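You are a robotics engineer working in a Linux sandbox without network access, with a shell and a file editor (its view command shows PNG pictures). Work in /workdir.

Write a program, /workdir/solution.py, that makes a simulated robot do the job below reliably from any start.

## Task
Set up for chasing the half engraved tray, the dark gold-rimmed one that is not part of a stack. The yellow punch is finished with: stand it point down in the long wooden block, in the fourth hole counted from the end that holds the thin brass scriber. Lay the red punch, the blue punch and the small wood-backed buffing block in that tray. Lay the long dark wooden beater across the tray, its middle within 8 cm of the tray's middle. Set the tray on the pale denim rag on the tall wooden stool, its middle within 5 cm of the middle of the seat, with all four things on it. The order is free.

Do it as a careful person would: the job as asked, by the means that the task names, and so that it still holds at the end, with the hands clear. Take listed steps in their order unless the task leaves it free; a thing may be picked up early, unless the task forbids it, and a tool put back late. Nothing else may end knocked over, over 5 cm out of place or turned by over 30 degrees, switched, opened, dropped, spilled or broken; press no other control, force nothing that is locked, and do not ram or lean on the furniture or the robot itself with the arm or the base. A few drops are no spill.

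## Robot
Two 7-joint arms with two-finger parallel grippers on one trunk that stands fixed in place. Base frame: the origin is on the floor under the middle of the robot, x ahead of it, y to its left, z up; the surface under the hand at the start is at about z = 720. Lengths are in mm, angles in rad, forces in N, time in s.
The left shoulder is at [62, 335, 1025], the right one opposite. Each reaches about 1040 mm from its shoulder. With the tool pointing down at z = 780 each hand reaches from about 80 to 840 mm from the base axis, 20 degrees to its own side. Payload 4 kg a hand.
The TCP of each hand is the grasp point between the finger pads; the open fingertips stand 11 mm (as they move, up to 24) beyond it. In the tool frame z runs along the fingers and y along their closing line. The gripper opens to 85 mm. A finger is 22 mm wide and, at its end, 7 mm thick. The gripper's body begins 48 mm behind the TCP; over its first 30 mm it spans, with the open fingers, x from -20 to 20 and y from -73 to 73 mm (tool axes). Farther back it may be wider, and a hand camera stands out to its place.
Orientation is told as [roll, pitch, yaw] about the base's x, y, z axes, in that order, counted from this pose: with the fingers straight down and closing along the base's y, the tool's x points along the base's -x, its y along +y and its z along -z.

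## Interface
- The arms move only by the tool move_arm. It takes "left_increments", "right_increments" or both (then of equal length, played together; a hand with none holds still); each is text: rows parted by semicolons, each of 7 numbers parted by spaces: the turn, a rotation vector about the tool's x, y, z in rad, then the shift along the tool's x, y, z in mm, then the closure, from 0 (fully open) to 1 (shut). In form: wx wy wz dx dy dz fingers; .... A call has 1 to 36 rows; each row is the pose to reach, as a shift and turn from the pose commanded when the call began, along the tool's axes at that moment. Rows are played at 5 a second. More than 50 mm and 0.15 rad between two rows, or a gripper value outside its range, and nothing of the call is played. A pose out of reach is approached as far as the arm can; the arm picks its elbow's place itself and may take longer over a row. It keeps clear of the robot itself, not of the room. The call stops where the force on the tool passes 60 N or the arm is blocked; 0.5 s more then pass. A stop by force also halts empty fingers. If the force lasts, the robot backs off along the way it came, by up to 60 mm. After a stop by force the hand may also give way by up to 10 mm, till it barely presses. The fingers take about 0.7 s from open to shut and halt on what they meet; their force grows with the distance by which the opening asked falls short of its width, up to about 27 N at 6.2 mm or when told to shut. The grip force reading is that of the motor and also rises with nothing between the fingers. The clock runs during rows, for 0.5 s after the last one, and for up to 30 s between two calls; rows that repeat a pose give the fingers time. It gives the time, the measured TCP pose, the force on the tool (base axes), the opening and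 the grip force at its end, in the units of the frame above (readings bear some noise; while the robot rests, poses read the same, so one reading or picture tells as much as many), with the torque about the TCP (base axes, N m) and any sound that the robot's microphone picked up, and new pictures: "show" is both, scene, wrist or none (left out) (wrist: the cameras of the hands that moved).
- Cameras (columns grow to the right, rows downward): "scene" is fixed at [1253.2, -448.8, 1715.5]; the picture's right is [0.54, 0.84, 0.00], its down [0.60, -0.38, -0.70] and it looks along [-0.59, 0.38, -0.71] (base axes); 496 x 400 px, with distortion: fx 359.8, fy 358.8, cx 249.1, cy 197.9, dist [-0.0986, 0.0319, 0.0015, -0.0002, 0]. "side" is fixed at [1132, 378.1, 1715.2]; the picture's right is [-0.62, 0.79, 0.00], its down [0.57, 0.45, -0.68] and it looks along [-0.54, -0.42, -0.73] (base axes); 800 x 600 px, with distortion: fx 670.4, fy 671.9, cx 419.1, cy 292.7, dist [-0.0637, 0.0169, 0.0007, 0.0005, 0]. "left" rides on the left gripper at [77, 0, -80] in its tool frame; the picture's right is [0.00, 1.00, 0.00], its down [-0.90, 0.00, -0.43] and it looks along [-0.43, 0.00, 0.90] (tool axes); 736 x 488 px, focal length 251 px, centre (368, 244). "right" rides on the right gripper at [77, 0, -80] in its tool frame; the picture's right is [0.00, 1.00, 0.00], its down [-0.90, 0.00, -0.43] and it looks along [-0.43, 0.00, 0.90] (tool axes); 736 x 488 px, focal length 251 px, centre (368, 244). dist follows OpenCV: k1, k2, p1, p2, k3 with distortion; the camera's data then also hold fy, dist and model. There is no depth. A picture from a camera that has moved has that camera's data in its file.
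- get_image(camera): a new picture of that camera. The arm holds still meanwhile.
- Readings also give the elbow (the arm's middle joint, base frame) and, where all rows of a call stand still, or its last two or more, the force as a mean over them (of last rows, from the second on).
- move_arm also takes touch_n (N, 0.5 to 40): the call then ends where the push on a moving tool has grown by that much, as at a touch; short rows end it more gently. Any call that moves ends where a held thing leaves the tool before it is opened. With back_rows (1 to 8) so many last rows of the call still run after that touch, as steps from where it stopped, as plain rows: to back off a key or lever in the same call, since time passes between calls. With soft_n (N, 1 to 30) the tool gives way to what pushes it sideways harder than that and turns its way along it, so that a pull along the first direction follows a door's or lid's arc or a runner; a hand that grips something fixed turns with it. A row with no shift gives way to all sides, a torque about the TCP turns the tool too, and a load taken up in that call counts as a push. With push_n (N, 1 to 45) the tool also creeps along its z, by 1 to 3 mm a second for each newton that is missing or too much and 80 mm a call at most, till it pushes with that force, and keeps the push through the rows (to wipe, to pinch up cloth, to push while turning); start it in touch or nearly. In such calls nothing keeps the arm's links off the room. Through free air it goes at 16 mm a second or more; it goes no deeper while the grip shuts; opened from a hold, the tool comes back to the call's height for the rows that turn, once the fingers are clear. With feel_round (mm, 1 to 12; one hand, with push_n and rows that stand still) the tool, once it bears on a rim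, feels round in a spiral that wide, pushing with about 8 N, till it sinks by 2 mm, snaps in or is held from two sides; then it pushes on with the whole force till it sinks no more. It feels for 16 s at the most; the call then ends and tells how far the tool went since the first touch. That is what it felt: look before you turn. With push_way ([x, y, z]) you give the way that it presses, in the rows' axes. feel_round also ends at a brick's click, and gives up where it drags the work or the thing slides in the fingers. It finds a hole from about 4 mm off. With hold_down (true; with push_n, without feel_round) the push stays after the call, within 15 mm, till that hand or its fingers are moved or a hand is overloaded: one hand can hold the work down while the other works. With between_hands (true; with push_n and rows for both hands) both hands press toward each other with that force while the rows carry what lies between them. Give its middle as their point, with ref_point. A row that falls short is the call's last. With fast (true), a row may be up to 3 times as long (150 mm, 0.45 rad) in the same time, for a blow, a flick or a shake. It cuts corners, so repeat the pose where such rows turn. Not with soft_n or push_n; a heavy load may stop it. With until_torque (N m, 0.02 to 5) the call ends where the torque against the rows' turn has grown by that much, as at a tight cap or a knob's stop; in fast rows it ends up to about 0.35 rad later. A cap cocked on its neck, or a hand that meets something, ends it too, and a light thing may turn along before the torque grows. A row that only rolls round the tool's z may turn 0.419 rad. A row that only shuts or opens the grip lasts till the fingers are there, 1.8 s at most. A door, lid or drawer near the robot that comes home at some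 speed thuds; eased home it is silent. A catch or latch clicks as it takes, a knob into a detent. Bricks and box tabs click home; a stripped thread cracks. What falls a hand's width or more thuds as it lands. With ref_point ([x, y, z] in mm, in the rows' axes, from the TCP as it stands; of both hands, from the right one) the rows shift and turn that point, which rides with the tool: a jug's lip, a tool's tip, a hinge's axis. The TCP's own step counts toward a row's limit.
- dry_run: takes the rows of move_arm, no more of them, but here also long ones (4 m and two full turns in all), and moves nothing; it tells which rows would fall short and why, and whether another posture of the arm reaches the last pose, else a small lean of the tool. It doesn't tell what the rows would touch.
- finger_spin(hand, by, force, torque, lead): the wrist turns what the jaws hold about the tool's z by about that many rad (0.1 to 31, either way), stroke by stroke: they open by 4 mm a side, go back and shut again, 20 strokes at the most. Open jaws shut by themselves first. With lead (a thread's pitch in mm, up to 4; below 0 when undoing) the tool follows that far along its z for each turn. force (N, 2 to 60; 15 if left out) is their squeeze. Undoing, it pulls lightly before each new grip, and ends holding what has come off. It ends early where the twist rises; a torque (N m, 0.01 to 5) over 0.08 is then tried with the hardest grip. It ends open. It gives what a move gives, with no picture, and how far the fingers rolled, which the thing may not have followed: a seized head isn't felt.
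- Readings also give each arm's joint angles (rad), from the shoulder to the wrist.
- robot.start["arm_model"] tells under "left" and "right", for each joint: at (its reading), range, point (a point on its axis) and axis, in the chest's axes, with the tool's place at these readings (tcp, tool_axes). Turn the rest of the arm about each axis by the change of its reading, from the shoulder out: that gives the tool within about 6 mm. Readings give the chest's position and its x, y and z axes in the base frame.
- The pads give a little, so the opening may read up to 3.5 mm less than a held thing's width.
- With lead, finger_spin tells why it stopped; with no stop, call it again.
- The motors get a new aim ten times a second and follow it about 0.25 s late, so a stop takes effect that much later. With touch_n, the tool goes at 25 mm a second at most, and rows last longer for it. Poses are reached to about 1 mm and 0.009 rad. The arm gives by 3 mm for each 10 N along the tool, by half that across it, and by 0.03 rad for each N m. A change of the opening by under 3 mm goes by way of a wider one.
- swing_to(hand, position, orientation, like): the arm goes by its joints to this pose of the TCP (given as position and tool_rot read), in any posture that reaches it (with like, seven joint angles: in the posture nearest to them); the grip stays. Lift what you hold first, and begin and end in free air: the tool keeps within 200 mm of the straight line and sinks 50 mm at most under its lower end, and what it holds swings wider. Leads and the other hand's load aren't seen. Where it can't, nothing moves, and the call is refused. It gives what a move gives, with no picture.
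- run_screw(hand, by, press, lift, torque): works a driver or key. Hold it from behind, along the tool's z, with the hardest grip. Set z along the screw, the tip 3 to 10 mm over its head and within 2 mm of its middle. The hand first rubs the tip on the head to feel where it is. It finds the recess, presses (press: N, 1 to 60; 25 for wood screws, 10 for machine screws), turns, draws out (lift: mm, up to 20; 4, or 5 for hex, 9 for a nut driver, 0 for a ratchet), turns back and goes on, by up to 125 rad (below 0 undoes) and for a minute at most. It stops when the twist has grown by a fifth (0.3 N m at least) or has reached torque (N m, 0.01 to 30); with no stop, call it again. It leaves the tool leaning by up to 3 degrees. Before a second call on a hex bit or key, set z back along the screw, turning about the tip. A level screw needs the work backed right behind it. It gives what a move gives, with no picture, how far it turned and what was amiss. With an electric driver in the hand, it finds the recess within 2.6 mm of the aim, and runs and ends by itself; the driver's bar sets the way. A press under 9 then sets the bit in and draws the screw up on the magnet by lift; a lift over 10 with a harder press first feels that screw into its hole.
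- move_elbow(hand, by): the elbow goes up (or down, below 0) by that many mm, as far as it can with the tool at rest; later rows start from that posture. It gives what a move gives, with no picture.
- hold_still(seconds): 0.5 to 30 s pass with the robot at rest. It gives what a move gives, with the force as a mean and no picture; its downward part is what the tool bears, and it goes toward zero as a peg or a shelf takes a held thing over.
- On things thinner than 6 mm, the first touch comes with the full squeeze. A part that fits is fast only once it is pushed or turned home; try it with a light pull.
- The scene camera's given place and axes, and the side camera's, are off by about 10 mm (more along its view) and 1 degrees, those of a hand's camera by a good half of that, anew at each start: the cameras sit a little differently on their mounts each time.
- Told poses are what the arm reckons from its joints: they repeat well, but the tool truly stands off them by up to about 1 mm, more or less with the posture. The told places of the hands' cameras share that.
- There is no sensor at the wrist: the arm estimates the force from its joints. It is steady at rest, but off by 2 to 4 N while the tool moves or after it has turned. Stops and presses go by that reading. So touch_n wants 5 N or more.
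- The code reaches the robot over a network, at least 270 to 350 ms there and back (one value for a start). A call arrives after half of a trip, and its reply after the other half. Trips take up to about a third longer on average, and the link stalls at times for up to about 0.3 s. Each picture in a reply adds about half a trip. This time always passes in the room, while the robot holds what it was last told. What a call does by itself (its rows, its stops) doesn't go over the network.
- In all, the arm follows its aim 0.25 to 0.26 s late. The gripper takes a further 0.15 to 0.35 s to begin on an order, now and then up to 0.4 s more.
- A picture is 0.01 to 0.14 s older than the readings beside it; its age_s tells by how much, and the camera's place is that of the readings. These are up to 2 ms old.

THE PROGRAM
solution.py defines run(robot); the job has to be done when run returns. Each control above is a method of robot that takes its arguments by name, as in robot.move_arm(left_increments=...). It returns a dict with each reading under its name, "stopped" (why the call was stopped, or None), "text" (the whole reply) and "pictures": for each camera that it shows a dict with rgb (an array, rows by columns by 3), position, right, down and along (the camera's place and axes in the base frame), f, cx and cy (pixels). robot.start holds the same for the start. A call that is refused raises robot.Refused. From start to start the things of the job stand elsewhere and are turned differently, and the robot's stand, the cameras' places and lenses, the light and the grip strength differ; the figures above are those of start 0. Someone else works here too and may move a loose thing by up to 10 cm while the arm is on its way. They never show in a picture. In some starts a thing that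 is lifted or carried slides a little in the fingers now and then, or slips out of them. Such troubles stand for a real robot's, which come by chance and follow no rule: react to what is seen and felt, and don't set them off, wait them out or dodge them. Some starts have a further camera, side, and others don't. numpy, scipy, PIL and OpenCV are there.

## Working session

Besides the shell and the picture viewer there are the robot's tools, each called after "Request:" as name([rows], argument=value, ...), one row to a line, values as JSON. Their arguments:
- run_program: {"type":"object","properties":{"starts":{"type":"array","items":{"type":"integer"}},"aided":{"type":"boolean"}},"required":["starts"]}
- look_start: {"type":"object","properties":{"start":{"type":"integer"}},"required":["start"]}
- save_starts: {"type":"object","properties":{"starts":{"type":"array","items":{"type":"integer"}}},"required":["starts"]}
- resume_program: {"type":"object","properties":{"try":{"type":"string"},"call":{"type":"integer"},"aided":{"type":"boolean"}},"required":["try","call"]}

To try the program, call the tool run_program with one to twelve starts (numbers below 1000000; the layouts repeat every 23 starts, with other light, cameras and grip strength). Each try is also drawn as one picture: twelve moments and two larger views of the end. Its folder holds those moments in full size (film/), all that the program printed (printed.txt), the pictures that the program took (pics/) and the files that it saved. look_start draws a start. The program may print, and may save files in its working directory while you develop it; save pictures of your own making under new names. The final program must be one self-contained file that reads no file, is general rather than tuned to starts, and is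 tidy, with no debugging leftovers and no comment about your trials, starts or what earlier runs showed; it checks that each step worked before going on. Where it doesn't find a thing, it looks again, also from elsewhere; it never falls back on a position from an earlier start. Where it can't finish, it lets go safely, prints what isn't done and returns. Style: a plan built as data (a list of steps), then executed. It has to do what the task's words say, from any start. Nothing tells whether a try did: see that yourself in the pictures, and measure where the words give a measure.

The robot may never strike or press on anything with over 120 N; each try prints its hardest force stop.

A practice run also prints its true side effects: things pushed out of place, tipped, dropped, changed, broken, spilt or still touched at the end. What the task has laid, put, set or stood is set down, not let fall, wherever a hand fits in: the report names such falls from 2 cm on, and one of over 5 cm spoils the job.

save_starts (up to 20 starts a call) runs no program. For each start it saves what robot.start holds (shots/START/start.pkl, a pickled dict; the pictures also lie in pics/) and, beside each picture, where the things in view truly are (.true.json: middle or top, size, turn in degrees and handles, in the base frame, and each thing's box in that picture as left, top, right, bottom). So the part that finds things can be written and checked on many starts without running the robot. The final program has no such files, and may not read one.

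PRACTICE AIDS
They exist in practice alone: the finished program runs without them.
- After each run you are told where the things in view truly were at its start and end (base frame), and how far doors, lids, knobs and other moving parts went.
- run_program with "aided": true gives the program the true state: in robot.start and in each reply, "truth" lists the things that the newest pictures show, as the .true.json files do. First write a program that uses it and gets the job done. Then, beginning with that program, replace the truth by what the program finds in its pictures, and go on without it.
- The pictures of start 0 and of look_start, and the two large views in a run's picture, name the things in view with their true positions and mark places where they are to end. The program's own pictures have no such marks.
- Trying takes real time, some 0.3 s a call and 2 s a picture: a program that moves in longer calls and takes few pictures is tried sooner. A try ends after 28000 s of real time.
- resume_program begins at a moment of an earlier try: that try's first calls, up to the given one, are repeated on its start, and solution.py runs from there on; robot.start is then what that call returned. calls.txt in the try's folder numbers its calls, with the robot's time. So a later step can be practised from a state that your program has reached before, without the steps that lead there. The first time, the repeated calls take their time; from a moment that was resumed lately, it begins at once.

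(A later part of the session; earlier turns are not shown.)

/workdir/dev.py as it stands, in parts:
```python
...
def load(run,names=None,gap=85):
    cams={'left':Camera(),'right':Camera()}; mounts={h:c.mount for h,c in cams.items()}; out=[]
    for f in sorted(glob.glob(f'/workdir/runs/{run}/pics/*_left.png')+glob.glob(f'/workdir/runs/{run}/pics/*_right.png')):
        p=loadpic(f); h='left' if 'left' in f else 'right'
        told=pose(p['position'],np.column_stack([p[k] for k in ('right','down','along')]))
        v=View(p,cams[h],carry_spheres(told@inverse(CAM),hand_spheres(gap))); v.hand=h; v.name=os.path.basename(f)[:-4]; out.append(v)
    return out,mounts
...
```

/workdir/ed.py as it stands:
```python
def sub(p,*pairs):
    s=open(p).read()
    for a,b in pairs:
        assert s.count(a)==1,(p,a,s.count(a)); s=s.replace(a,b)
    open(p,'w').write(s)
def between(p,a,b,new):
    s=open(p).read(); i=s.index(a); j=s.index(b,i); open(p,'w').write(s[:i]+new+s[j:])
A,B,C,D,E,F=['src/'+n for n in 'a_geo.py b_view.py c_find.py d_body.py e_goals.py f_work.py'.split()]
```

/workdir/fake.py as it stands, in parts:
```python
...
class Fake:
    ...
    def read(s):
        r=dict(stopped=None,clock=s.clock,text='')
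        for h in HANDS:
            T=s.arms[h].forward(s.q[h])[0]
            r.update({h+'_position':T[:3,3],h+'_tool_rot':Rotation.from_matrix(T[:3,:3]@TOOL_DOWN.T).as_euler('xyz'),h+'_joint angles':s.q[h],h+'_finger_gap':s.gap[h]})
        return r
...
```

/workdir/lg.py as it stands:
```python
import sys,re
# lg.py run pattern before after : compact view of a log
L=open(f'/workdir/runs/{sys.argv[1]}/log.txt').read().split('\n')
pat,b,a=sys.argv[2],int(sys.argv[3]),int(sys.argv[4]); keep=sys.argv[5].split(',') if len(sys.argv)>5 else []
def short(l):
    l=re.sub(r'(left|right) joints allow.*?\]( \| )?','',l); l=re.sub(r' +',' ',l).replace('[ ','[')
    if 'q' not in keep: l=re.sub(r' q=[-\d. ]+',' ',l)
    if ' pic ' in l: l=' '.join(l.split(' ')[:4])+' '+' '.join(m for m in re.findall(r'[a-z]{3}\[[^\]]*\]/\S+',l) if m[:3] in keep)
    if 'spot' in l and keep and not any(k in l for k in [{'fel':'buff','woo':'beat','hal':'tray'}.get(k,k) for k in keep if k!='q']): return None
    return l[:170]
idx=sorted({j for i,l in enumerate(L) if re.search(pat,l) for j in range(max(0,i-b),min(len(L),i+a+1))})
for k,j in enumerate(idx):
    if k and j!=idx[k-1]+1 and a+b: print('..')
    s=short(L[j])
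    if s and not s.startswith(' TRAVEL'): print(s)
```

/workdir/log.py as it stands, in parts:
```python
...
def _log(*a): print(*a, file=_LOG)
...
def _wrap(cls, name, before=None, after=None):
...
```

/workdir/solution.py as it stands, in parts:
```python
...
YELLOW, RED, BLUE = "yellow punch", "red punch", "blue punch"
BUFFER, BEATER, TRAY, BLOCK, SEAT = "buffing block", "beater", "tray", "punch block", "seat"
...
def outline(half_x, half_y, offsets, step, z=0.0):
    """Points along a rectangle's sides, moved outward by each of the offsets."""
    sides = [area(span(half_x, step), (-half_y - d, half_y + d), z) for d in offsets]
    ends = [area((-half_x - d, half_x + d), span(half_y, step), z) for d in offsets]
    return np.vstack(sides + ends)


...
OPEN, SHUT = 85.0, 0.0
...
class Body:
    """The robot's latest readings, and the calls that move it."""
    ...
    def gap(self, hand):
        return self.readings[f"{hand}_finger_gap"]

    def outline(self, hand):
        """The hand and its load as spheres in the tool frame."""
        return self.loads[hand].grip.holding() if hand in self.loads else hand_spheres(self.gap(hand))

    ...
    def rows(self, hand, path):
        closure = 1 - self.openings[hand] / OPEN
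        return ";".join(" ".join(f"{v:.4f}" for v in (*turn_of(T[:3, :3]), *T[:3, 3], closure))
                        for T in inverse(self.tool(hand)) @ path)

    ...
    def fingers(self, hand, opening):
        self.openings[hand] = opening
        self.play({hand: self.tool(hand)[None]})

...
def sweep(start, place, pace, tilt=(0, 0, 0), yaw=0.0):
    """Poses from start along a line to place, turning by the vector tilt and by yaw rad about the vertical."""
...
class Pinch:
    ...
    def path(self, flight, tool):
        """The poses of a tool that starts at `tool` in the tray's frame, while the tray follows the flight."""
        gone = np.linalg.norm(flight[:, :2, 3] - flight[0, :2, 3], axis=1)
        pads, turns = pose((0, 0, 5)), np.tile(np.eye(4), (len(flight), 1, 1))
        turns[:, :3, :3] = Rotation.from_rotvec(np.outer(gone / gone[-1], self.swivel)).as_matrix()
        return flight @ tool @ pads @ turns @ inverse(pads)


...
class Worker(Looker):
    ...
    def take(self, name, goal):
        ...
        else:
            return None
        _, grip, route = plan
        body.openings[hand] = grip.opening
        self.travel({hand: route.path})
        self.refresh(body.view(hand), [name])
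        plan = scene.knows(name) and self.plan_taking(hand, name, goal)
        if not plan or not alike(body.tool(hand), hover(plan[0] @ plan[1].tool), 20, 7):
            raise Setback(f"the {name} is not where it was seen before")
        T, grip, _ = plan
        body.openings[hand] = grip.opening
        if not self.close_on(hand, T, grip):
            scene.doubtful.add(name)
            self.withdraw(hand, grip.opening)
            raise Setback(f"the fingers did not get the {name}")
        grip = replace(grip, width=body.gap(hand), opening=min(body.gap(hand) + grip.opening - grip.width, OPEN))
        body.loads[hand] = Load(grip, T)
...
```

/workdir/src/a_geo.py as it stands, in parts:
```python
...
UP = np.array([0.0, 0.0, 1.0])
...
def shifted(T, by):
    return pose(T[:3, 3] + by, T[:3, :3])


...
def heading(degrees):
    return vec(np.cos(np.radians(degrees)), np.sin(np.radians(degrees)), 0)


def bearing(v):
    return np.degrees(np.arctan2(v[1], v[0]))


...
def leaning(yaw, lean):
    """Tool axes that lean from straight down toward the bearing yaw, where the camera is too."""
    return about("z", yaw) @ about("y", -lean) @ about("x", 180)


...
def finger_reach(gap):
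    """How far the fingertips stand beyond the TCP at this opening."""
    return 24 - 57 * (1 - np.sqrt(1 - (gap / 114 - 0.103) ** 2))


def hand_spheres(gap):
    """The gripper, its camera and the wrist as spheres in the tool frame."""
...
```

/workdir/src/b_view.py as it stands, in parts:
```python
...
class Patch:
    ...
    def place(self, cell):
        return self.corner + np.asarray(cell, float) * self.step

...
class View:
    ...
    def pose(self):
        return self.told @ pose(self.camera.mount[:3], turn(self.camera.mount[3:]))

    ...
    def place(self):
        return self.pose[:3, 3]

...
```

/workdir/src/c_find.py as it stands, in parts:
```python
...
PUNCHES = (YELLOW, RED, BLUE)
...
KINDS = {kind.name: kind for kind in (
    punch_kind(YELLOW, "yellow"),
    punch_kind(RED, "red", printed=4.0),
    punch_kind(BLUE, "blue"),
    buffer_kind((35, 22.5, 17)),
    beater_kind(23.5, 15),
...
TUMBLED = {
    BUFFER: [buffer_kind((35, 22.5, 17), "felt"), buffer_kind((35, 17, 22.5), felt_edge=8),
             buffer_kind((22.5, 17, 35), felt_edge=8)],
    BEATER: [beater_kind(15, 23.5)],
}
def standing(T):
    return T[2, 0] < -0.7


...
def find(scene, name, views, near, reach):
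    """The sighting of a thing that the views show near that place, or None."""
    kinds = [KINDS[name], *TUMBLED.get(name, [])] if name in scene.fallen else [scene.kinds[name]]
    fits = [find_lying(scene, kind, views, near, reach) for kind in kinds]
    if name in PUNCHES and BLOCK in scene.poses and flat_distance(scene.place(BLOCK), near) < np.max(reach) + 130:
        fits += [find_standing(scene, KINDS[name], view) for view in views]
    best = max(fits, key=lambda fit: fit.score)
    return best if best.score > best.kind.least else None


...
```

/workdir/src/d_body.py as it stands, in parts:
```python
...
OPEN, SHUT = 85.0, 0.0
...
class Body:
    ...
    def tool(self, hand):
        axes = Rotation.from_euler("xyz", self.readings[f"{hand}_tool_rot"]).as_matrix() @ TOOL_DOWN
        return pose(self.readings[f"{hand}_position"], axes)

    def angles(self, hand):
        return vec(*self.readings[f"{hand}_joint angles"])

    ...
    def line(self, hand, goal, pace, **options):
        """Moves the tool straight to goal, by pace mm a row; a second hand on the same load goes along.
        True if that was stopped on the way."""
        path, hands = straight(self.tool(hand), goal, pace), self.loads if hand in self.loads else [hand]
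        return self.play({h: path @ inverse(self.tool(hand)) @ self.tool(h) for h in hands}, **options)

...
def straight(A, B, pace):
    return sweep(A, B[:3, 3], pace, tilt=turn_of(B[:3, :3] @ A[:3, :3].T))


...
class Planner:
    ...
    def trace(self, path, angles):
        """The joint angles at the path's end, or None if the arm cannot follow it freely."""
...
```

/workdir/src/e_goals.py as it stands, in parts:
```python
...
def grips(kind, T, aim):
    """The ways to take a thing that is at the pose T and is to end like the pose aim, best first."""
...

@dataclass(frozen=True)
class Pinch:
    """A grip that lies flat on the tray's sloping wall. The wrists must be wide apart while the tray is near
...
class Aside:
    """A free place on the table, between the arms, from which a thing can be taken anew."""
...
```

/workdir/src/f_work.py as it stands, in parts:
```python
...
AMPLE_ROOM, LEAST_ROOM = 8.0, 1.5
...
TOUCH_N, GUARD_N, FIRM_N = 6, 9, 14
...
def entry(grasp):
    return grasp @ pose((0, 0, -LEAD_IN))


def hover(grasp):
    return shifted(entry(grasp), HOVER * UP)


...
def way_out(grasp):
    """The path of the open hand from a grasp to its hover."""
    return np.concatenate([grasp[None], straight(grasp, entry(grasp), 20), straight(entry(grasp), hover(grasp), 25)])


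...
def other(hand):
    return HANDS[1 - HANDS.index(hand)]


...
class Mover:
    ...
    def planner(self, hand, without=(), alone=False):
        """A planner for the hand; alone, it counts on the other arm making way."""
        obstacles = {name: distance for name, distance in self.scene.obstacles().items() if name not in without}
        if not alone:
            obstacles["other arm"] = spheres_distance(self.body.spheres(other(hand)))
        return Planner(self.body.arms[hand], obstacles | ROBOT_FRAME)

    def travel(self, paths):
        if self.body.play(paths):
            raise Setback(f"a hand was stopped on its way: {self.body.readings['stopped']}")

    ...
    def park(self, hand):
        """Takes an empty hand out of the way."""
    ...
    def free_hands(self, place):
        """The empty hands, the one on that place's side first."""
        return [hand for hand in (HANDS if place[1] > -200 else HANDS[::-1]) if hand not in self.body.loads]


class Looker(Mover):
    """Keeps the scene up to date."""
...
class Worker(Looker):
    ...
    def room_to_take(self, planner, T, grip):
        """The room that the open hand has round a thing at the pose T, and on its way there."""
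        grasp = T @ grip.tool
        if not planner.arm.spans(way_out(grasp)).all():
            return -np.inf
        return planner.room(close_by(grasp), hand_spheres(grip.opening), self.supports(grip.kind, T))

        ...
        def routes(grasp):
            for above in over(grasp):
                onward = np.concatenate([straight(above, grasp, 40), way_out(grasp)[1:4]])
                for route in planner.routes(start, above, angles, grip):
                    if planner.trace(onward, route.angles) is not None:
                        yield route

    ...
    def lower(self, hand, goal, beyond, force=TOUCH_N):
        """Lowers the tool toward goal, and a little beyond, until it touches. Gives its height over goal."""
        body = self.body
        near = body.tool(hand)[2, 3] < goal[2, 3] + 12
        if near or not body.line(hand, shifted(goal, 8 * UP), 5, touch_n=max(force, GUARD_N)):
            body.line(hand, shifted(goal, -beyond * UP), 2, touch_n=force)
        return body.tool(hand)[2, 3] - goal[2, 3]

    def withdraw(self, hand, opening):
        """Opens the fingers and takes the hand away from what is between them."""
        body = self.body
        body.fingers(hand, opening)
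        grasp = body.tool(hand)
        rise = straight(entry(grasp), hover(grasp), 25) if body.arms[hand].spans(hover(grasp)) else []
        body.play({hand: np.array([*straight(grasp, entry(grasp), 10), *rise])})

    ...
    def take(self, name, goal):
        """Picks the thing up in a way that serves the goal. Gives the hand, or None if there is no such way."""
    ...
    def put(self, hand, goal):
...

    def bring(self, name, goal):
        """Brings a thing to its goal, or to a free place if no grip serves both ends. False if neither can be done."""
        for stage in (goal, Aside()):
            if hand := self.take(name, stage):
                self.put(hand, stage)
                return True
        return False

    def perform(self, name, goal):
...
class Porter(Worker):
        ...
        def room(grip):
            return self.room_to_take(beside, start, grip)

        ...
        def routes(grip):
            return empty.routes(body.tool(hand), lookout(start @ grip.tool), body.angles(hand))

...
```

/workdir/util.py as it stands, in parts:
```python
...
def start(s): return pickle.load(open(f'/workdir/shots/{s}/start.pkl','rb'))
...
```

View /workdir/v/fp.png

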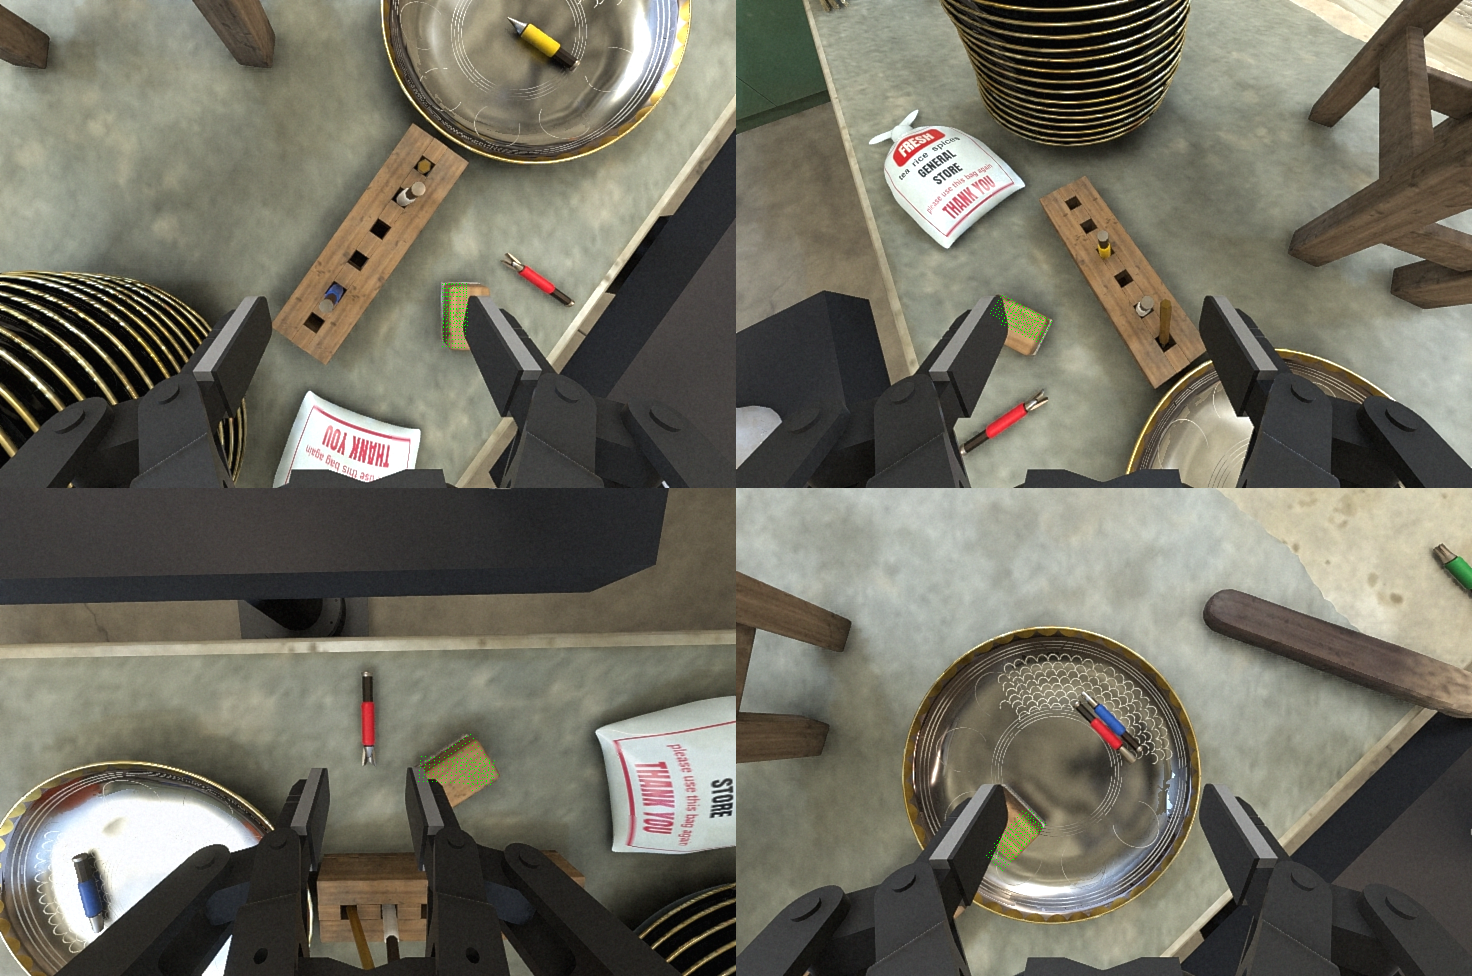

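```bash
cd /workdir; python - <<'EOF'
from ed import *
sub(C,('''    kinds = [KINDS[name], *TUMBLED.get(name, [])] if name in scene.fallen else [scene.kinds[name]]
''','''    tumbled = name in scene.fallen or scene.kinds[name] is not KINDS[name]
    kinds = [KINDS[name], *(TUMBLED.get(name, []) if tumbled else [])]
'''))
sub(E,('''@dataclass(frozen=True)
class Pinch:''','''def presses(kind):
    """Poses of the tool, in a lying thing's frame, with the shut fingertips on top of it."""
    height = kind.half[2] + finger_reach(SHUT)
    return [pose((0, aside, height), leaning(yaw, 0)) for aside in (0, 3, -3) for yaw in (0, 180)]


def pulls(name, T):
    """Shifts by which a thing at the pose T may be dragged, the short ones first. A punch would roll if dragged
    sideways, and nothing is dragged close to the table's near edge."""
    ways = bearing(T[:3, 0]) + np.arange(0, 360, 180 if name in PUNCHES else 45)
    shifts = [length * heading(way) for length in (40, 55, 80, 120, 175) for way in ways]
    return [shift for shift in shifts if shift[0] > min(-10, 380 - T[0, 3])]


@dataclass(frozen=True)
class Pinch:'''))
sub(F,('''    def bring(self, name, goal):
        """Brings a thing to its goal, or to a free place if no grip serves both ends. False if neither can be done."""
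        for stage in (goal, Aside()):
            if hand := self.take(name, stage):
                self.put(hand, stage)
                return True
        return False
''','''    def plan_loosening(self, hand, name):
        """A pose with the fingertips on the thing, the route to its hover, and a pull to where it can be taken;
        or None."""
        kind, T = self.scene.kinds[name], self.scene.poses[name]
        empty, beside = self.planner(hand), self.planner(hand, [name])
        for pull in pulls(name, T):
            moved = shifted(T, pull)
            slides = beside.room(straight(shifted(T, 4 * UP), shifted(moved, 4 * UP), 10), kind.body) > -3
            if slides and any(self.room_to_take(beside, moved, grip) > 3 for grip in grips(kind, moved, moved)):
                for press in presses(kind):
                    first, last = T @ press, moved @ press
                    way = np.concatenate([way_out(first)[::-1], straight(first, last, 20), way_out(last)])
                    if beside.room(way, hand_spheres(SHUT)) > LEAST_ROOM:
                        for route in empty.routes(self.body.tool(hand), way[0], self.body.angles(hand)):
                            if beside.trace(way, route.angles) is not None:
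                                return first, route, pull
        return None

    def loosen(self, name):
        """Drags a lying thing, under the shut fingertips, away from what hems it in. False if that cannot be done."""
        scene, body = self.scene, self.body
        for hand in self.free_hands(scene.place(name)):
            self.park(other(hand))
            if not standing(scene.poses[name]) and (plan := self.plan_loosening(hand, name)):
                press, route, pull = plan
                body.openings[hand] = SHUT
                self.travel({hand: np.concatenate([route.path, straight(hover(press), entry(press), 20)])})
                scene.doubtful.add(name)
                if abs(self.lower(hand, press, 8)) < 6:
                    body.line(hand, shifted(body.tool(hand), pull), 5, push_n=TOUCH_N)
                    scene.poses[name] = shifted(scene.poses[name], pull)
                self.withdraw(hand, SHUT)
                return True
        return False

    def bring(self, name, goal):
        """Brings a thing to its goal, or else to a place from which it can be taken better. False if neither works."""
        for stage in (goal, Aside()):
            if hand := self.take(name, stage):
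                self.put(hand, stage)
                return True
        return self.loosen(name)
'''))
EOF
python lg.py 025_start105 'SETBACK no hand' 8 0 red | head -12
cat > rs.py <<'EOF'

# ---- resume with the scene of an earlier try
def _resume(robot):
    import pickle
    recs=[]; f=open('/workdir/runs/%s/rec.pkl'%RUN,'rb')
    while True:
        try: recs.append(pickle.load(f))
        except EOFError: break
    views=[d for k,d in recs if k=='view']; d=[d for k,d in recs if k=='spot' and d['views'][0]<=VIEW][-1]
    def survey(w):
        vars(w.scene).update(d['scene'])
        for h,c in w.body.cameras.items():
            c.mount[:]=d['mounts'][h]; c.table_colour=next(v['colour'] for v in views if v['hand']==h)
    Looker.survey=survey
_run2=run
def run(robot):
    _resume(robot); _run2(robot)
EOF
grep -c . /dev/null; grep -n " pic " runs/025_start105/log.txt | awk '{print NR+1, $2}' | tr '\n' ' '
```

```text
 #93 move t=278 l n=22 p=[453.6 -23.2 932.8] F=[-4.3 -2.6 -0.2] gap=84.7 gf=0 
 #94 pic left red[473. -74. 738.]/91.0/90
 spot red pu ok 1.07 [474.1 -73.9 737.5] -179 err=[1.1 0.1 -0.5] yaw 90
 spot red pu ok 1.07 [474.1 -73.9 737.5] -179 err=[1.1 0.1 -0.5] yaw 90
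SETBACK no hand can bring the red punch to its place
STEP red punch cpu=48
 #95 move t=281 l n=1 p=[450.8 -51.2 932.4] F=[-4.4 -2. 0.8] gap=84.7 gf=0 
 #96 pic left red[473. -74. 738.]/91.0/90
 spot red pu ok 1.08 [473.7 -73.7 737.5] -179 err=[0.7 0.3 -0.5] yaw -90
 spot red pu ok 1.08 [473.7 -73.7 737.5] -179 err=[0.7 0.3 -0.5] yaw -90
SETBACK no hand can bring the red punch to its place
..
0
2 #2 3 #4 4 #6 5 #8 6 #10 7 #12 8 #16 9 #24 10 #33 11 #37 12 #47 13 #49 14 #69 15 #71 16 #81 17 #83 18 #91 19 #94 20 #96 21 #99 22 #101 23 #108 24 #111 25 #113 26 #119 27 #125 28 #127 29 #130 30 #136 31 #143 32 #145 33 #147 34 #152 35 #168 36 #170 37 #172 38 #174 39 #176 
```

```bash
cd /workdir; cat > mkres.py <<'EOF'
# mkres.py RUN CALL [extra.py]: solution.py that goes on from that call with the scene recorded at the last picture before it
import sys,re,pickle,glob,base64
run,call=sys.argv[1],int(sys.argv[2])
pics=[int(m[1]) for l in open(f'runs/{run}/log.txt') if (m:=re.match(r'  #(\d+) pic',l))]
vi=1+sum(p<=call for p in pics)
recs=[]; f=open(f'runs/{run}/rec.pkl','rb')
while True:
    try: recs.append(pickle.load(f))
    except EOFError: break
views=[d for k,d in recs if k=='view']; d=[d for k,d in recs if k=='spot' and d['views'][0]<=vi][-1]
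d['colours']={v['hand']:v['colour'] for v in views}
src=''.join(open(f).read() for f in sorted(glob.glob('src/[a-f]_*.py')))
src+=f'''
import base64 as _b64, pickle as _pk
_D=_pk.loads(_b64.b64decode({base64.b64encode(pickle.dumps(d))!r}))
def _survey(w):
    vars(w.scene).update(_D['scene'])
    for n,h in _D['halves'].items(): w.scene.kinds[n]=next((k for k in [KINDS[n],*TUMBLED.get(n,[])] if k.half==h),KINDS[n])
    for h,c in w.body.cameras.items(): c.mount[:]=_D['mounts'][h]; c.table_colour=_D['colours'][h]
    globals().get('_after_survey',lambda w:None)(w)
Looker.survey=_survey
'''+open('log.py').read()+''.join('\n'+open(f).read() for f in sys.argv[3:])
open('solution.py','w').write(src); print(d['name'],d['scene']['doubtful'],d['scene']['fallen'])
EOF
cat > x2.py <<'EOF'
PLAN=PLAN[:3]
EOF
python mkres.py 025_start105 94 x2.py
```

```text
red punch set() {'red punch'}
```

Request:
resume_program(try="025_start105", call=94, aided=true)

```text
start 105: the program ran to its end; ended at 353 s after 26 calls; force stops 0; side effects: none; picture: runs/029_start105/film.png
truly, at the start (base frame, mm): yellow dot punch middle [452.0, 0.0, 737.0], turned -90.0 degrees; third hole from the left in the punch block top [480.0, 320.0, 728.0], turned -90.0 degrees; red scale punch middle [292.0, 220.0, 726.0], turned 0.0 degrees; half engraved tray middle [480.0, 0.0, 741.0], turned -90.0 degrees; blue ring punch middle [480.0, 360.0, 776.0], turned -90.0 degrees; felt buffing block middle [345.0, 303.0, 737.0], turned 124.0 degrees; wooden beater middle [335.0, -343.0, 735.0], turned -154.0 degrees; seat of the work stool top [895.0, 232.0, 1076.0], turned -90.0 degrees
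truly, at the end (base frame, mm): yellow dot punch middle [476.0, 315.0, 776.0], turned 127.0 degrees; third hole from the left in the punch block top [479.0, 317.0, 728.0], turned -90.0 degrees; red scale punch middle [480.0, -47.0, 738.0], turned 90.0 degrees; half engraved tray middle [480.0, 0.0, 741.0], turned -90.0 degrees; blue ring punch middle [478.0, -88.0, 737.0], turned 91.0 degrees; felt buffing block middle [356.0, 376.0, 737.0], turned 122.0 degrees; wooden beater middle [335.0, -343.0, 735.0], turned -154.0 degrees; seat of the work stool top [895.0, 232.0, 1076.0], turned -90.0 degrees; plain tray middle [622.0, 637.0, 952.0], turned 36.0 degrees; plain tray middle [625.0, 644.0, 963.0], turned -72.0 degrees; plain tray middle [620.0, 635.0, 941.0], turned -90.0 degrees; plain tray middle [627.0, 650.0, 974.0], turned -162.0 degrees; plain tray middle [617.0, 633.0, 930.0], turned 36.0 degrees; plain tray middle [617.0, 630.0, 918.0], turned 72.0 degrees; knotted plastic bag middle [334.0, 595.0, 740.0]; green star punch middle [302.0, -520.0, 726.0], turned -90.0 degrees
Done.
```

```bash
cd /workdir; cat src/[a-f]_*.py > solution.py; python lg.py 029_start105 'STEP' 0 40 red,blu | head -60
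```

```text
STEP red punch cpu=1
 #1 move t=284 l n=24 p=[473.2 -71.3 870.8] F=[0. 0.6 1.5] gap=0.0 gf=27 
 #2 move t=287 l n=3 p=[474.7 -71.2 820.7] F=[-0.2 0.9 1.2] gap=0.0 gf=27 
 #3 move t=290 l n=10 touch p=[474.1 -70.7 775.2] F=[-0.2 -0.5 0.4] gap=0.0 gf=27 
 #4 move t=292 l n=8 touch p=[473.9 -70.9 767.5] F=[-0.5 -0.5 0.3] gap=0.0 gf=27 stopped in row 7 (left hand): the force on the tool changed by as much as was asked; the 
 LOWER -0.2
 #5 move t=294 l n=8 p=[435.5 -71.7 768. ] F=[1.2 0.4 6.6] gap=0.0 gf=27 
 #6 move t=295 l n=1 p=[435.5 -71.7 767.9] F=[1.3 0.7 6.9] gap=0.0 gf=27 
 #7 move t=298 l n=10 p=[434. -71. 900.4] F=[1.1 -1.6 0. ] gap=0.0 gf=27 
 #8 move t=303 l n=21 p=[412. -50.4 932.5] F=[-3.4 -2.4 -1. ] gap=85.0 gf=0 
 #9 pic left red[434. -74. 738.]/89.0/91 blu[476. -88. 737.]/90.0/90
 spot red pu ok 1.05 [433.9 -73.4 738.8] 180 err=[-0.1 0.6 0.8] yaw -89
 spot blue p ok 1.09 [477. -87.8 737.5] -1 err=[1. 0.2 0.5] yaw 0
STEP red punch cpu=2
 #10 move t=311 l n=22 p=[451.7 -73.3 889.7] F=[0.9 -0.9 0.8] gap=24.8 gf=0 
 #11 pic left red[434. -74. 738.]/89.0/91 blu[476. -88. 737.]/90.0/90
 spot red pu ok 1.08 [435.1 -73.4 738.7] -180 err=[1.1 0.6 0.7] yaw -89
 #12 move t=315 l n=5 p=[454. -72.2 802.6] F=[-0.1 -0.8 0.3] gap=24.8 gf=0 
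 #13 move t=318 l n=9 touch p=[426.6 -74.2 769.8] F=[1.5 0.3 0.2] gap=24.8 gf=0 
 #14 move t=321 l n=11 touch p=[426.3 -73.7 758.2] F=[-0.4 -0.1 1.4] gap=24.8 gf=0 stopped in row 10 (left hand): the force on the tool changed by as much as was asked; t
 LOWER -1.5
 #15 move t=322 l n=1 p=[426. -73.8 760.2] F=[-0.8 -0.5 -0.8] gap=24.8 gf=0 
 #16 move t=323 l n=1 p=[426.1 -73.7 760.2] F=[-0.7 -0.7 -0.7] gap=12.9 gf=36 
 CLOSE red punch True tool-grasp [-0.3 -0.3 0.5] z [-52.9 -0.2 -84.9]
 #17 move t=325 l n=6 p=[425.8 -73.2 830.6] F=[-0.7 -0.4 -2.6] gap=12.9 gf=36 
 #18 move t=328 l n=3 p=[469.5 -45.4 867.4] F=[-1.3 -0.4 -1. ] gap=12.9 gf=36 
 #19 pic left red[477. -45. 845.]/91.0/89 blu[478. -88. 737.]/91.0/90
 AIM [481.2 -47.6 737.5] -180
 #20 move t=334 l n=21 touch p=[471.9 -47.7 766.4] F=[-1.4 -0.9 -0.4] gap=12.9 gf=36 
 #21 move t=336 l n=13 touch p=[471.9 -48.1 760.1] F=[-0.5 0.1 -0.2] gap=12.2 gf=35 stopped in row 7 (left hand): the force on the tool changed by as much as was asked; t
 LOWER 1.8
 #22 move t=338 l n=1 p=[472. -48.1 760.1] F=[-0.3 0.2 -0.2] gap=25.5 gf=0 
 #23 move t=341 l n=10 p=[497.8 -47.7 890. ] F=[1.9 -0.3 -1.2] gap=25.5 gf=0 
 #24 move t=346 l n=21 p=[456.2 -25. 930.8] F=[-2.6 -1.2 -0.9] gap=84.7 gf=0 
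 #25 pic left red[480. -47. 738.]/90.0/90 blu[478. -88. 737.]/91.0/90
 spot red pu ok 1.06 [480.6 -47.2 737.5] -180 err=[0.6 -0.2 -0.5] yaw -90
 spot blue p ok 1.08 [477. -87.8 737.5] -1 err=[-1. 0.2 0.5] yaw 0
 #26 move t=352 l n=15 p=[352.7 430.9 1100.7] F=[-3.1 -2.7 -0.5] gap=84.7 gf=0 
END cpu=7
```

```bash
cd /workdir; cat > sab.py <<'EOF'

# ---- development only: the program lets things fall now and then, to exercise its recovery
_W={}; _DROPS=collections.Counter()
_wrap(Looker,'survey',before=lambda s:_W.update(w=s,rng=np.random.default_rng(int(s.body.robot.start['pictures']['left']['rgb'].sum())%100000)))
_play=Body.play
_MAX={BLUE:2,YELLOW:2,RED:2,BUFFER:3,BEATER:2}
def _sab(s,paths,**options):
    hand=next(iter(paths)); path=paths[hand]
    if len(s.loads)==1 and hand in s.loads and s.loads[hand].grip.name!=TRAY and len(path)>3:
        rng,name=_W['rng'],s.loads[hand].grip.name
        cut=rng.integers(2,len(path)+1)
        if _DROPS[name]<_MAX[name] and path[cut-1][2,3]>800 and rng.random()<(0.75 if len(path)>6 else 0.3):
            _DROPS[name]+=1
            if _play(s,{hand:path[:cut]},**options): return True
            pl=_W['w'].planner(hand)
            for _ in range(20):
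                T=s.tool(hand); axis=heading(rng.uniform(0,360)); tilt=rng.uniform(0,{BUFFER:1.3,BEATER:0.3}.get(name,0.5))
                pre=sweep(T,T[:3,3]+25*tilt*UP,30,tilt=axis*tilt); d=heading(rng.uniform(0,360) if T[0,3]>390 else rng.uniform(-80,80))*rng.uniform(5,35)
                fl=np.array([shifted(pre[-1],k*d) for k in (1,2,3)]); way=np.concatenate([pre,fl])
                if pl.room(way,s.outline(hand))>20 and pl.trace(way,s.angles(hand)) is not None:
                    _play(s,{hand:pre}); break
            else: fl=np.array([s.tool(hand)]*3); tilt=0
            s.openings[hand]=min(s.gap(hand)+16,OPEN)
            s.call(s.robot.move_arm,**{hand+'_increments':s.rows(hand,fl)})
            _log('SABOTAGE',name,s.tool(hand)[:3,3],'tilt %.1f'%tilt)
            s.fingers(hand,SHUT); _log('  (still held)'); return _play(s,{hand:straight(s.tool(hand),path[-1],20)},**options)
    return _play(s,paths,**options)
Body.play=_sab
EOF
cat src/[a-f]_*.py log.py sab.py > solution.py; python -c "import solution"
```

```text
(no output)
```

Request:
run_program(starts=[301,302,303,304], aided=true)

```text
start 301: the program ran to its end; ended at 667 s after 248 calls; force stops 0; side effects: buff block was dropped, not set down; dot punch was dropped, not set down; felt buffing block was let fall 12 cm into its place; picture: runs/030_start301/film.png
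truly, at the start (base frame, mm): yellow dot punch middle [452.0, -100.0, 737.0], turned -90.0 degrees; third hole from the left in the punch block top [480.0, 220.0, 728.0], turned -90.0 degrees; red scale punch middle [292.0, 120.0, 726.0], turned 0.0 degrees; half engraved tray middle [480.0, -100.0, 741.0], turned -90.0 degrees; blue ring punch middle [480.0, 260.0, 776.0], turned -90.0 degrees; felt buffing block middle [277.0, 204.0, 737.0], turned 123.0 degrees; wooden beater middle [563.0, -476.0, 735.0], turned 6.0 degrees; seat of the work stool top [895.0, 132.0, 1076.0], turned -90.0 degrees
truly, at the end (base frame, mm): yellow dot punch middle [476.0, 217.0, 776.0], turned 11.0 degrees; third hole from the left in the punch block top [478.0, 219.0, 728.0], turned -89.0 degrees; red scale punch middle [879.0, 79.0, 1093.0], turned -104.0 degrees; half engraved tray middle [889.0, 129.0, 1096.0], turned -91.0 degrees; blue ring punch middle [868.0, 40.0, 1093.0], turned -66.0 degrees; felt buffing block middle [904.0, 199.0, 1103.0], turned 167.0 degrees; wooden beater middle [889.0, 127.0, 1130.0], turned -14.0 degrees; seat of the work stool top [895.0, 132.0, 1076.0], turned -90.0 degrees; plain tray middle [627.0, 550.0, 974.0], turned -162.0 degrees; plain tray middle [625.0, 544.0, 963.0], turned -72.0 degrees; plain tray middle [622.0, 537.0, 952.0], turned 36.0 degrees; plain tray middle [620.0, 535.0, 941.0], turned -90.0 degrees; plain tray middle [617.0, 533.0, 930.0], turned 36.0 degrees; plain tray middle [617.0, 530.0, 918.0], turned 72.0 degrees; plain tray middle [616.0, 531.0, 907.0], turned 144.0 degrees; plain tray middle [616.0, 529.0, 896.0], turned 72.0 degrees
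Setback: the blue punch is no longer in the right hand.
Setback: the yellow punch is no longer in the right hand.
Setback: the yellow punch is no longer in the right hand.
Setback: the red punch is no longer in the left hand.
Setback: the red punch is no longer in the left hand.
Setback: the buffing block is no longer in the left hand.
Setback: the beater is no longer in the right hand.
Setback: the beater is no longer in the right hand.
Done.

start 302: the program ran to its end; ended at 677 s after 265 calls; force stops 0; side effects: ring punch was dropped, not set down; scale punch was dropped, not set down; picture: runs/030_start302/film.png
truly, at the start (base frame, mm): yellow dot punch middle [502.0, -50.0, 737.0], turned -90.0 degrees; third hole from the left in the punch block top [530.0, 270.0, 728.0], turned -90.0 degrees; red scale punch middle [342.0, 170.0, 726.0], turned 0.0 degrees; half engraved tray middle [530.0, -50.0, 741.0], turned -90.0 degrees; blue ring punch middle [530.0, 310.0, 776.0], turned -90.0 degrees; felt buffing block middle [362.0, 267.0, 737.0], turned -140.0 degrees; wooden beater middle [545.0, -393.0, 735.0], turned -165.0 degrees; seat of the work stool top [945.0, 182.0, 1076.0], turned -90.0 degrees
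truly, at the end (base frame, mm): yellow dot punch middle [516.0, 264.0, 774.0], turned 107.0 degrees; third hole from the left in the punch block top [521.0, 268.0, 728.0], turned -88.0 degrees; red scale punch middle [938.0, 119.0, 1092.0], turned 80.0 degrees; half engraved tray middle [940.0, 170.0, 1096.0], turned -90.0 degrees; blue ring punch middle [928.0, 81.0, 1093.0], turned 85.0 degrees; felt buffing block middle [945.0, 235.0, 1103.0], turned 172.0 degrees; wooden beater middle [935.0, 171.0, 1130.0], turned 176.0 degrees; seat of the work stool top [945.0, 182.0, 1076.0], turned -90.0 degrees; knotted plastic bag middle [384.0, 545.0, 740.0]; plain tray middle [672.0, 587.0, 952.0], turned 36.0 degrees; plain tray middle [675.0, 594.0, 963.0], turned -72.0 degrees; plain tray middle [677.0, 600.0, 974.0], turned -162.0 degrees; plain tray middle [670.0, 585.0, 941.0], turned -90.0 degrees; plain tray middle [667.0, 583.0, 930.0], turned 36.0 degrees; green star punch middle [352.0, -570.0, 726.0], turned -90.0 degrees; plain tray middle [667.0, 580.0, 918.0], turned 72.0 degrees
Setback: the blue punch is no longer in the right hand.
Setback: the blue punch is no longer in the left hand.
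Setback: the blue punch is no longer in the left hand.
Setback: the red punch is no longer in the left hand.
Setback: the red punch is no longer in the left hand.
Setback: the beater is no longer in the right hand.
Setback: the beater is no longer in the left hand.
Setback: the beater is no longer in the left hand.
Done.

start 303: the program ran to its end; ended at 931 s after 336 calls; force stops 0; side effects: scale punch was dropped, not set down; beater was dropped, not set down; dot punch was dropped, not set down; buff block was dropped, not set down; red scale punch was let fall 7 cm into its place; felt buffing block was let fall 6 cm into its place; picture: runs/030_start303/film.png
truly, at the start (base frame, mm): yellow dot punch middle [502.0, -50.0, 737.0], turned -90.0 degrees; third hole from the left in the punch block top [530.0, 270.0, 728.0], turned -90.0 degrees; red scale punch middle [342.0, 170.0, 726.0], turned 0.0 degrees; half engraved tray middle [530.0, -50.0, 741.0], turned -90.0 degrees; blue ring punch middle [530.0, 310.0, 776.0], turned -90.0 degrees; felt buffing block middle [336.0, 229.0, 737.0], turned -4.0 degrees; wooden beater middle [546.0, -425.0, 735.0], turned 15.0 degrees; seat of the work stool top [945.0, 182.0, 1076.0], turned -90.0 degrees
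truly, at the end (base frame, mm): yellow dot punch middle [527.0, 269.0, 776.0], turned 170.0 degrees; third hole from the left in the punch block top [529.0, 270.0, 728.0], turned -90.0 degrees; red scale punch middle [937.0, 127.0, 1093.0], turned 82.0 degrees; half engraved tray middle [942.0, 172.0, 1096.0], turned -90.0 degrees; blue ring punch middle [596.0, 350.0, 726.0], turned 179.0 degrees; felt buffing block middle [949.0, 243.0, 1103.0], turned -7.0 degrees; wooden beater middle [947.0, 173.0, 1130.0], turned 175.0 degrees; seat of the work stool top [945.0, 182.0, 1076.0], turned -90.0 degrees; knotted plastic bag middle [384.0, 545.0, 740.0]; plain tray middle [672.0, 587.0, 952.0], turned 36.0 degrees; plain tray middle [675.0, 594.0, 963.0], turned -72.0 degrees; plain tray middle [677.0, 600.0, 974.0], turned -162.0 degrees; plain tray middle [670.0, 585.0, 941.0], turned -90.0 degrees; plain tray middle [667.0, 583.0, 930.0], turned 36.0 degrees; green star punch middle [352.0, -570.0, 726.0], turned -90.0 degrees; plain tray middle [667.0, 580.0, 918.0], turned 72.0 degrees
Setback: the blue punch is no longer in the right hand.
Setback: no hand can bring the blue punch to its place.
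Setback: no hand can bring the blue punch to its place.
Setback: the yellow punch is no longer in the right hand.
Setback: the yellow punch is no longer in the right hand.
Setback: no hand can bring the blue punch to its place.
Setback: no hand can bring the blue punch to its place.
Setback: the red punch is no longer in the left hand.
Setback: the red punch is no longer in the left hand.
Setback: the red punch is no longer in the left hand.
Setback: no hand can bring the blue punch to its place.
Setback: no hand can bring the blue punch to its place.
Setback: the buffing block is no longer in the left hand.
Setback: the buffing block is no longer in the left hand.
Setback: the buffing block is no longer in the left hand.
Setback: the buffing block is no longer in the left hand.
Setback: the buffing block is no longer in the left hand.
Setback: the buffing block is no longer in the left hand.
Setback: no hand can bring the blue punch to its place.
Setback: no hand can bring the blue punch to its place.
Setback: the beater is no longer in the right hand.
Setback: the beater is no longer in the left hand.
Setback: no hand can bring the blue punch to its place.
Setback: no hand can bring the blue punch to its place.
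Setback: no hand can bring the blue punch to its place.
Not done: the blue punch was not seen to lie in the tray.

start 304: the program ran to its end; ended at 1038 s after 416 calls; force stops 0; side effects: beater was dropped, not set down; scale punch was dropped, not set down; ring punch was dropped, not set down; buff block was dropped, not set down; dot punch was dropped, not set down; red scale punch was let fall 8 cm into its place; picture: runs/030_start304/film.png
truly, at the start (base frame, mm): yellow dot punch middle [452.0, -100.0, 737.0], turned -90.0 degrees; third hole from the left in the punch block top [480.0, 220.0, 728.0], turned -90.0 degrees; red scale punch middle [292.0, 120.0, 726.0], turned 0.0 degrees; half engraved tray middle [480.0, -100.0, 741.0], turned -90.0 degrees; blue ring punch middle [480.0, 260.0, 776.0], turned -90.0 degrees; felt buffing block middle [277.0, 221.0, 737.0], turned -13.0 degrees; wooden beater middle [546.0, -524.0, 735.0], turned 0.0 degrees; seat of the work stool top [895.0, 132.0, 1076.0], turned -90.0 degrees
truly, at the end (base frame, mm): yellow dot punch middle [475.0, 224.0, 776.0], turned 36.0 degrees; third hole from the left in the punch block top [478.0, 221.0, 728.0], turned -89.0 degrees; red scale punch middle [881.0, 81.0, 1093.0], turned -106.0 degrees; half engraved tray middle [894.0, 122.0, 1096.0], turned -94.0 degrees; blue ring punch middle [869.0, 37.0, 1093.0], turned 73.0 degrees; felt buffing block middle [914.0, 191.0, 1104.0], turned -16.0 degrees; wooden beater middle [856.0, 133.0, 1128.0], turned 164.0 degrees; seat of the work stool top [895.0, 132.0, 1076.0], turned -90.0 degrees; plain tray middle [627.0, 550.0, 974.0], turned -162.0 degrees; plain tray middle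 [625.0, 544.0, 963.0], turned -72.0 degrees; plain tray middle [622.0, 537.0, 952.0], turned 36.0 degrees; plain tray middle [620.0, 535.0, 941.0], turned -90.0 degrees; plain tray middle [617.0, 533.0, 930.0], turned 36.0 degrees; plain tray middle [617.0, 530.0, 918.0], turned 72.0 degrees; plain tray middle [616.0, 531.0, 907.0], turned 144.0 degrees; plain tray middle [616.0, 529.0, 896.0], turned 72.0 degrees
Setback: the blue punch is no longer in the right hand.
Setback: the blue punch is no longer in the left hand.
Setback: the blue punch is no longer in the right hand.
Setback: the yellow punch is no longer in the right hand.
Setback: a hand was stopped on its way: stopped in row 1 (right hand): the held thing left the tool; the commanded pose is now the measured one.
Setback: the yellow punch is no longer in the right hand.
Setback: the yellow punch is no longer in the right hand.
Setback: the red punch is no longer in the left hand.
Setback: the red punch is no longer in the left hand.
Setback: the red punch is no longer in the left hand.
Setback: the red punch is no longer in the left hand.
Setback: the buffing block is no longer in the left hand.
Setback: the buffing block is no longer in the left hand.
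Setback: the buffing block is no longer in the left hand.
Setback: the beater is no longer in the right hand.
Setback: the beater is no longer in the right hand.
Setback: the fingers did not get the beater.
Setback: the fingers did not get the beater.
Setback: the fingers did not get the beater.
Setback: the fingers did not get the beater.
Setback: the fingers did not get the beater.
Setback: the fingers did not get the beater.
Setback: the fingers did not get the beater.
Setback: the fingers did not get the beater.
Setback: the fingers did not get the beater.
Not done: the beater was not seen to lie across the tray.
```

```bash
cd /workdir; cat src/[a-f]_*.py > solution.py; cat > ev.py <<'EOF'
import sys,re
# ev.py RUN: events in short
for run in sys.argv[1:]:
    print('==',run); out=[]; last=''
    for l in open(f'/workdir/runs/{run}/log.txt'):
        l=re.sub(r' +',' ',l.strip()).replace('[ ','[')
        if m:=re.match(r'#(\d+)',l): n=m[1]
        if l.startswith('STEP'): name=l[5:11]; out.append('\n#%s %s:'%(n,name[:3]))
        elif l.startswith('SABO'): out.append('SAB%s'%re.sub(r'\.\d*','',l[l.index('['):l.index(']')+1]))
        elif l.startswith('SETBACK'): out.append('!'+('slip' if 'no longer' in l else 'moved' if 'not where' in l else l[8:28]))
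        elif l.startswith('CLOSE'): out.append('C'+('+' if 'True' in l else '-'))
        elif l.startswith('AIM'): out.append('A')
        elif l.startswith('LOWER'): out.append('L%.0f'%float(l[6:]))
        elif l.startswith('INSERT'): out.append('I'+l[7])
        elif l.startswith('spot') and out and l[5:11]==name:
            m=re.match(r'spot .*? (ok|MISSING) ([\d.]+) ?(\[[^\]]*\])? ?(\S+)? ?(err=\[[^\]]*\])?',l)
            s='?' if m[1]!='ok' else '%s%s%s'%(m[2],re.sub(r'\.\d*','',m[3]),'S' if m[4]=='standing' else '')
            if m[5] and max(abs(float(v)) for v in m[5][5:-1].split())>3.5: s+='E'+re.sub(r'\.\d*','',m[5][4:])
            if s!=out[-1]: out.append(s)
    print(' '.join(out))
EOF
python ev.py 030_start301 030_start303
```

```text
== 030_start301

#12 blu: 0.85[480 256 775]SE[0 -3 -0] C+ SAB[492 244 865 ] !slip 
#22 blu: 0.85[479 209 768] 0.95[479 209 768] L-2 C+ A L0 1.08[460 -191 737] 
#45 yel: 0.96[456 -101 737]E[4 -1 0] L-2 C+ SAB[500 47 978 ] !slip 
#59 yel: 1.08[490 -86 737] 0.77[492 -87 737]E[3 -2 0] L-2 C+ SAB[493 -140 932] !slip 
#75 yel: 1.04[564 -124 740] 0.74[565 -125 741] L-4 C+ A IT 0.78[477 215 775]S 
#112 red: 1.10[293 119 726] L-2 C+ SAB[346 54 873] !slip 
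#125 red: 0.98[369 41 726] L-1 C+ SAB[356 -81 859] !slip 
#139 red: 1.04[432 -102 737] 1.10[431 -101 737] L-2 C+ A L0 1.03[471 -151 737] 
#157 buf: 0.88[278 201 737 ] C+ SAB[466 -18 892 ] !slip 
#167 buf: 0.97[509 -69 748 ] 0.94[509 -67 748 ] C+ A L0 0.95[493 -31 748 ] 
#183 bea: 1.17[559 -479 735 ] C+ SAB[607 -570 804] !slip 
#193 bea: 1.15[575 -489 735 ] 1.17[572 -489 735 ]E[-3 -3 0 ] C+ SAB[532 -422 850] !slip 
#205 bea: 1.14[543 -355 735 ] 1.17[539 -355 735 ]E[-2 -3 0 ] C+ A L-3 1.09[481 -103 775] 
#222 tra: C+ C+ L-1 
#245 yel: 0.82[477 215 775]S
== 030_start303

#12 blu: 0.81[531 309 775]S C+ SAB[592 348 857] !slip 
#23 blu: 1.05[596 349 726] !no hand can bring th 
#29 blu: 1.03[596 349 726] !no hand can bring th 
#32 yel: 0.96[506 -48 737]E[4 1 0] L-2 C+ SAB[470 -133 811] !slip 
#44 yel: 1.07[502 -90 737] 0.98[506 -91 737] L-2 C+ SAB[476 60 977] !slip 
#63 yel: 1.07[475 -34 737] 0.93[478 -36 737] L-2 C+ A IT 0.82[525 271 775]S 
#93 blu: !no hand can bring th 
#94 blu: 1.06[596 350 726] !no hand can bring th 
#97 red: 1.03[345 172 726] L-1 C+ !slip 
#106 red: 1.10[341 195 726] L15 1.07[341 195 726] 
#114 red: L-0 1.10[380 193 726] 
#122 red: 1.11[379 192 726] L-1 C+ A SAB[571 -152 830] !slip 
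#136 red: 1.05[546 -139 737] 1.04[545 -141 737] L1 C+ A SAB[535 -126 833] !slip 
#152 red: 1.06[527 -129 737] 1.08[525 -130 737] L-2 C+ A L0 1.03[527 -93 737] 
#170 blu: !no hand can bring th 
#171 blu: 1.01[596 350 726] !no hand can bring th 
#174 buf: 0.94[336 231 737 ] C+ !slip 
#180 buf: 0.97[338 225 737 ] 0.94[339 225 737 ] C+ !slip 
#188 buf: 0.97[339 232 737 ] 0.93[339 233 737 ] C+ !slip 
#196 buf: 0.97[339 234 737 ] 0.94[339 234 737 ] C+ A SAB[470 9 845] !slip 
#212 buf: 0.97[511 -8 748 ] 0.94[512 -8 748 ] C+ SAB[559 74 844] !slip 
#225 buf: 0.93[538 20 748 ] 0.93[539 19 748 ] C+ SAB[617 91 886 ] !slip 
#237 buf: ? 0.76[607 -91 749 ] 0.92[606 -90 748] C+ A L-1 0.87[536 23 748 ] 
#253 blu: !no hand can bring th 
#254 blu: 1.04[596 350 726] !no hand can bring th 
#257 bea: 1.18[545 -427 735 ] C+ SAB[533 -104 897] !slip 
#267 bea: 1.09[525 -79 776 ] 1.08[523 -79 777 ] C+ A SAB[527 -103 816] !slip 
#282 bea: 1.06[531 -62 777 ] 1.11[535 -63 776]E[4 1 1] C+ A L-1 1.11[535 -47 775] 
#299 blu: 1.05[596 349 726] !no hand can bring th 
#302 blu: 1.06[596 349 726] !no hand can bring th 
#305 tra: C+ C+ L4 
#329 blu: 1.02[596 350 726] !no hand can bring th
```

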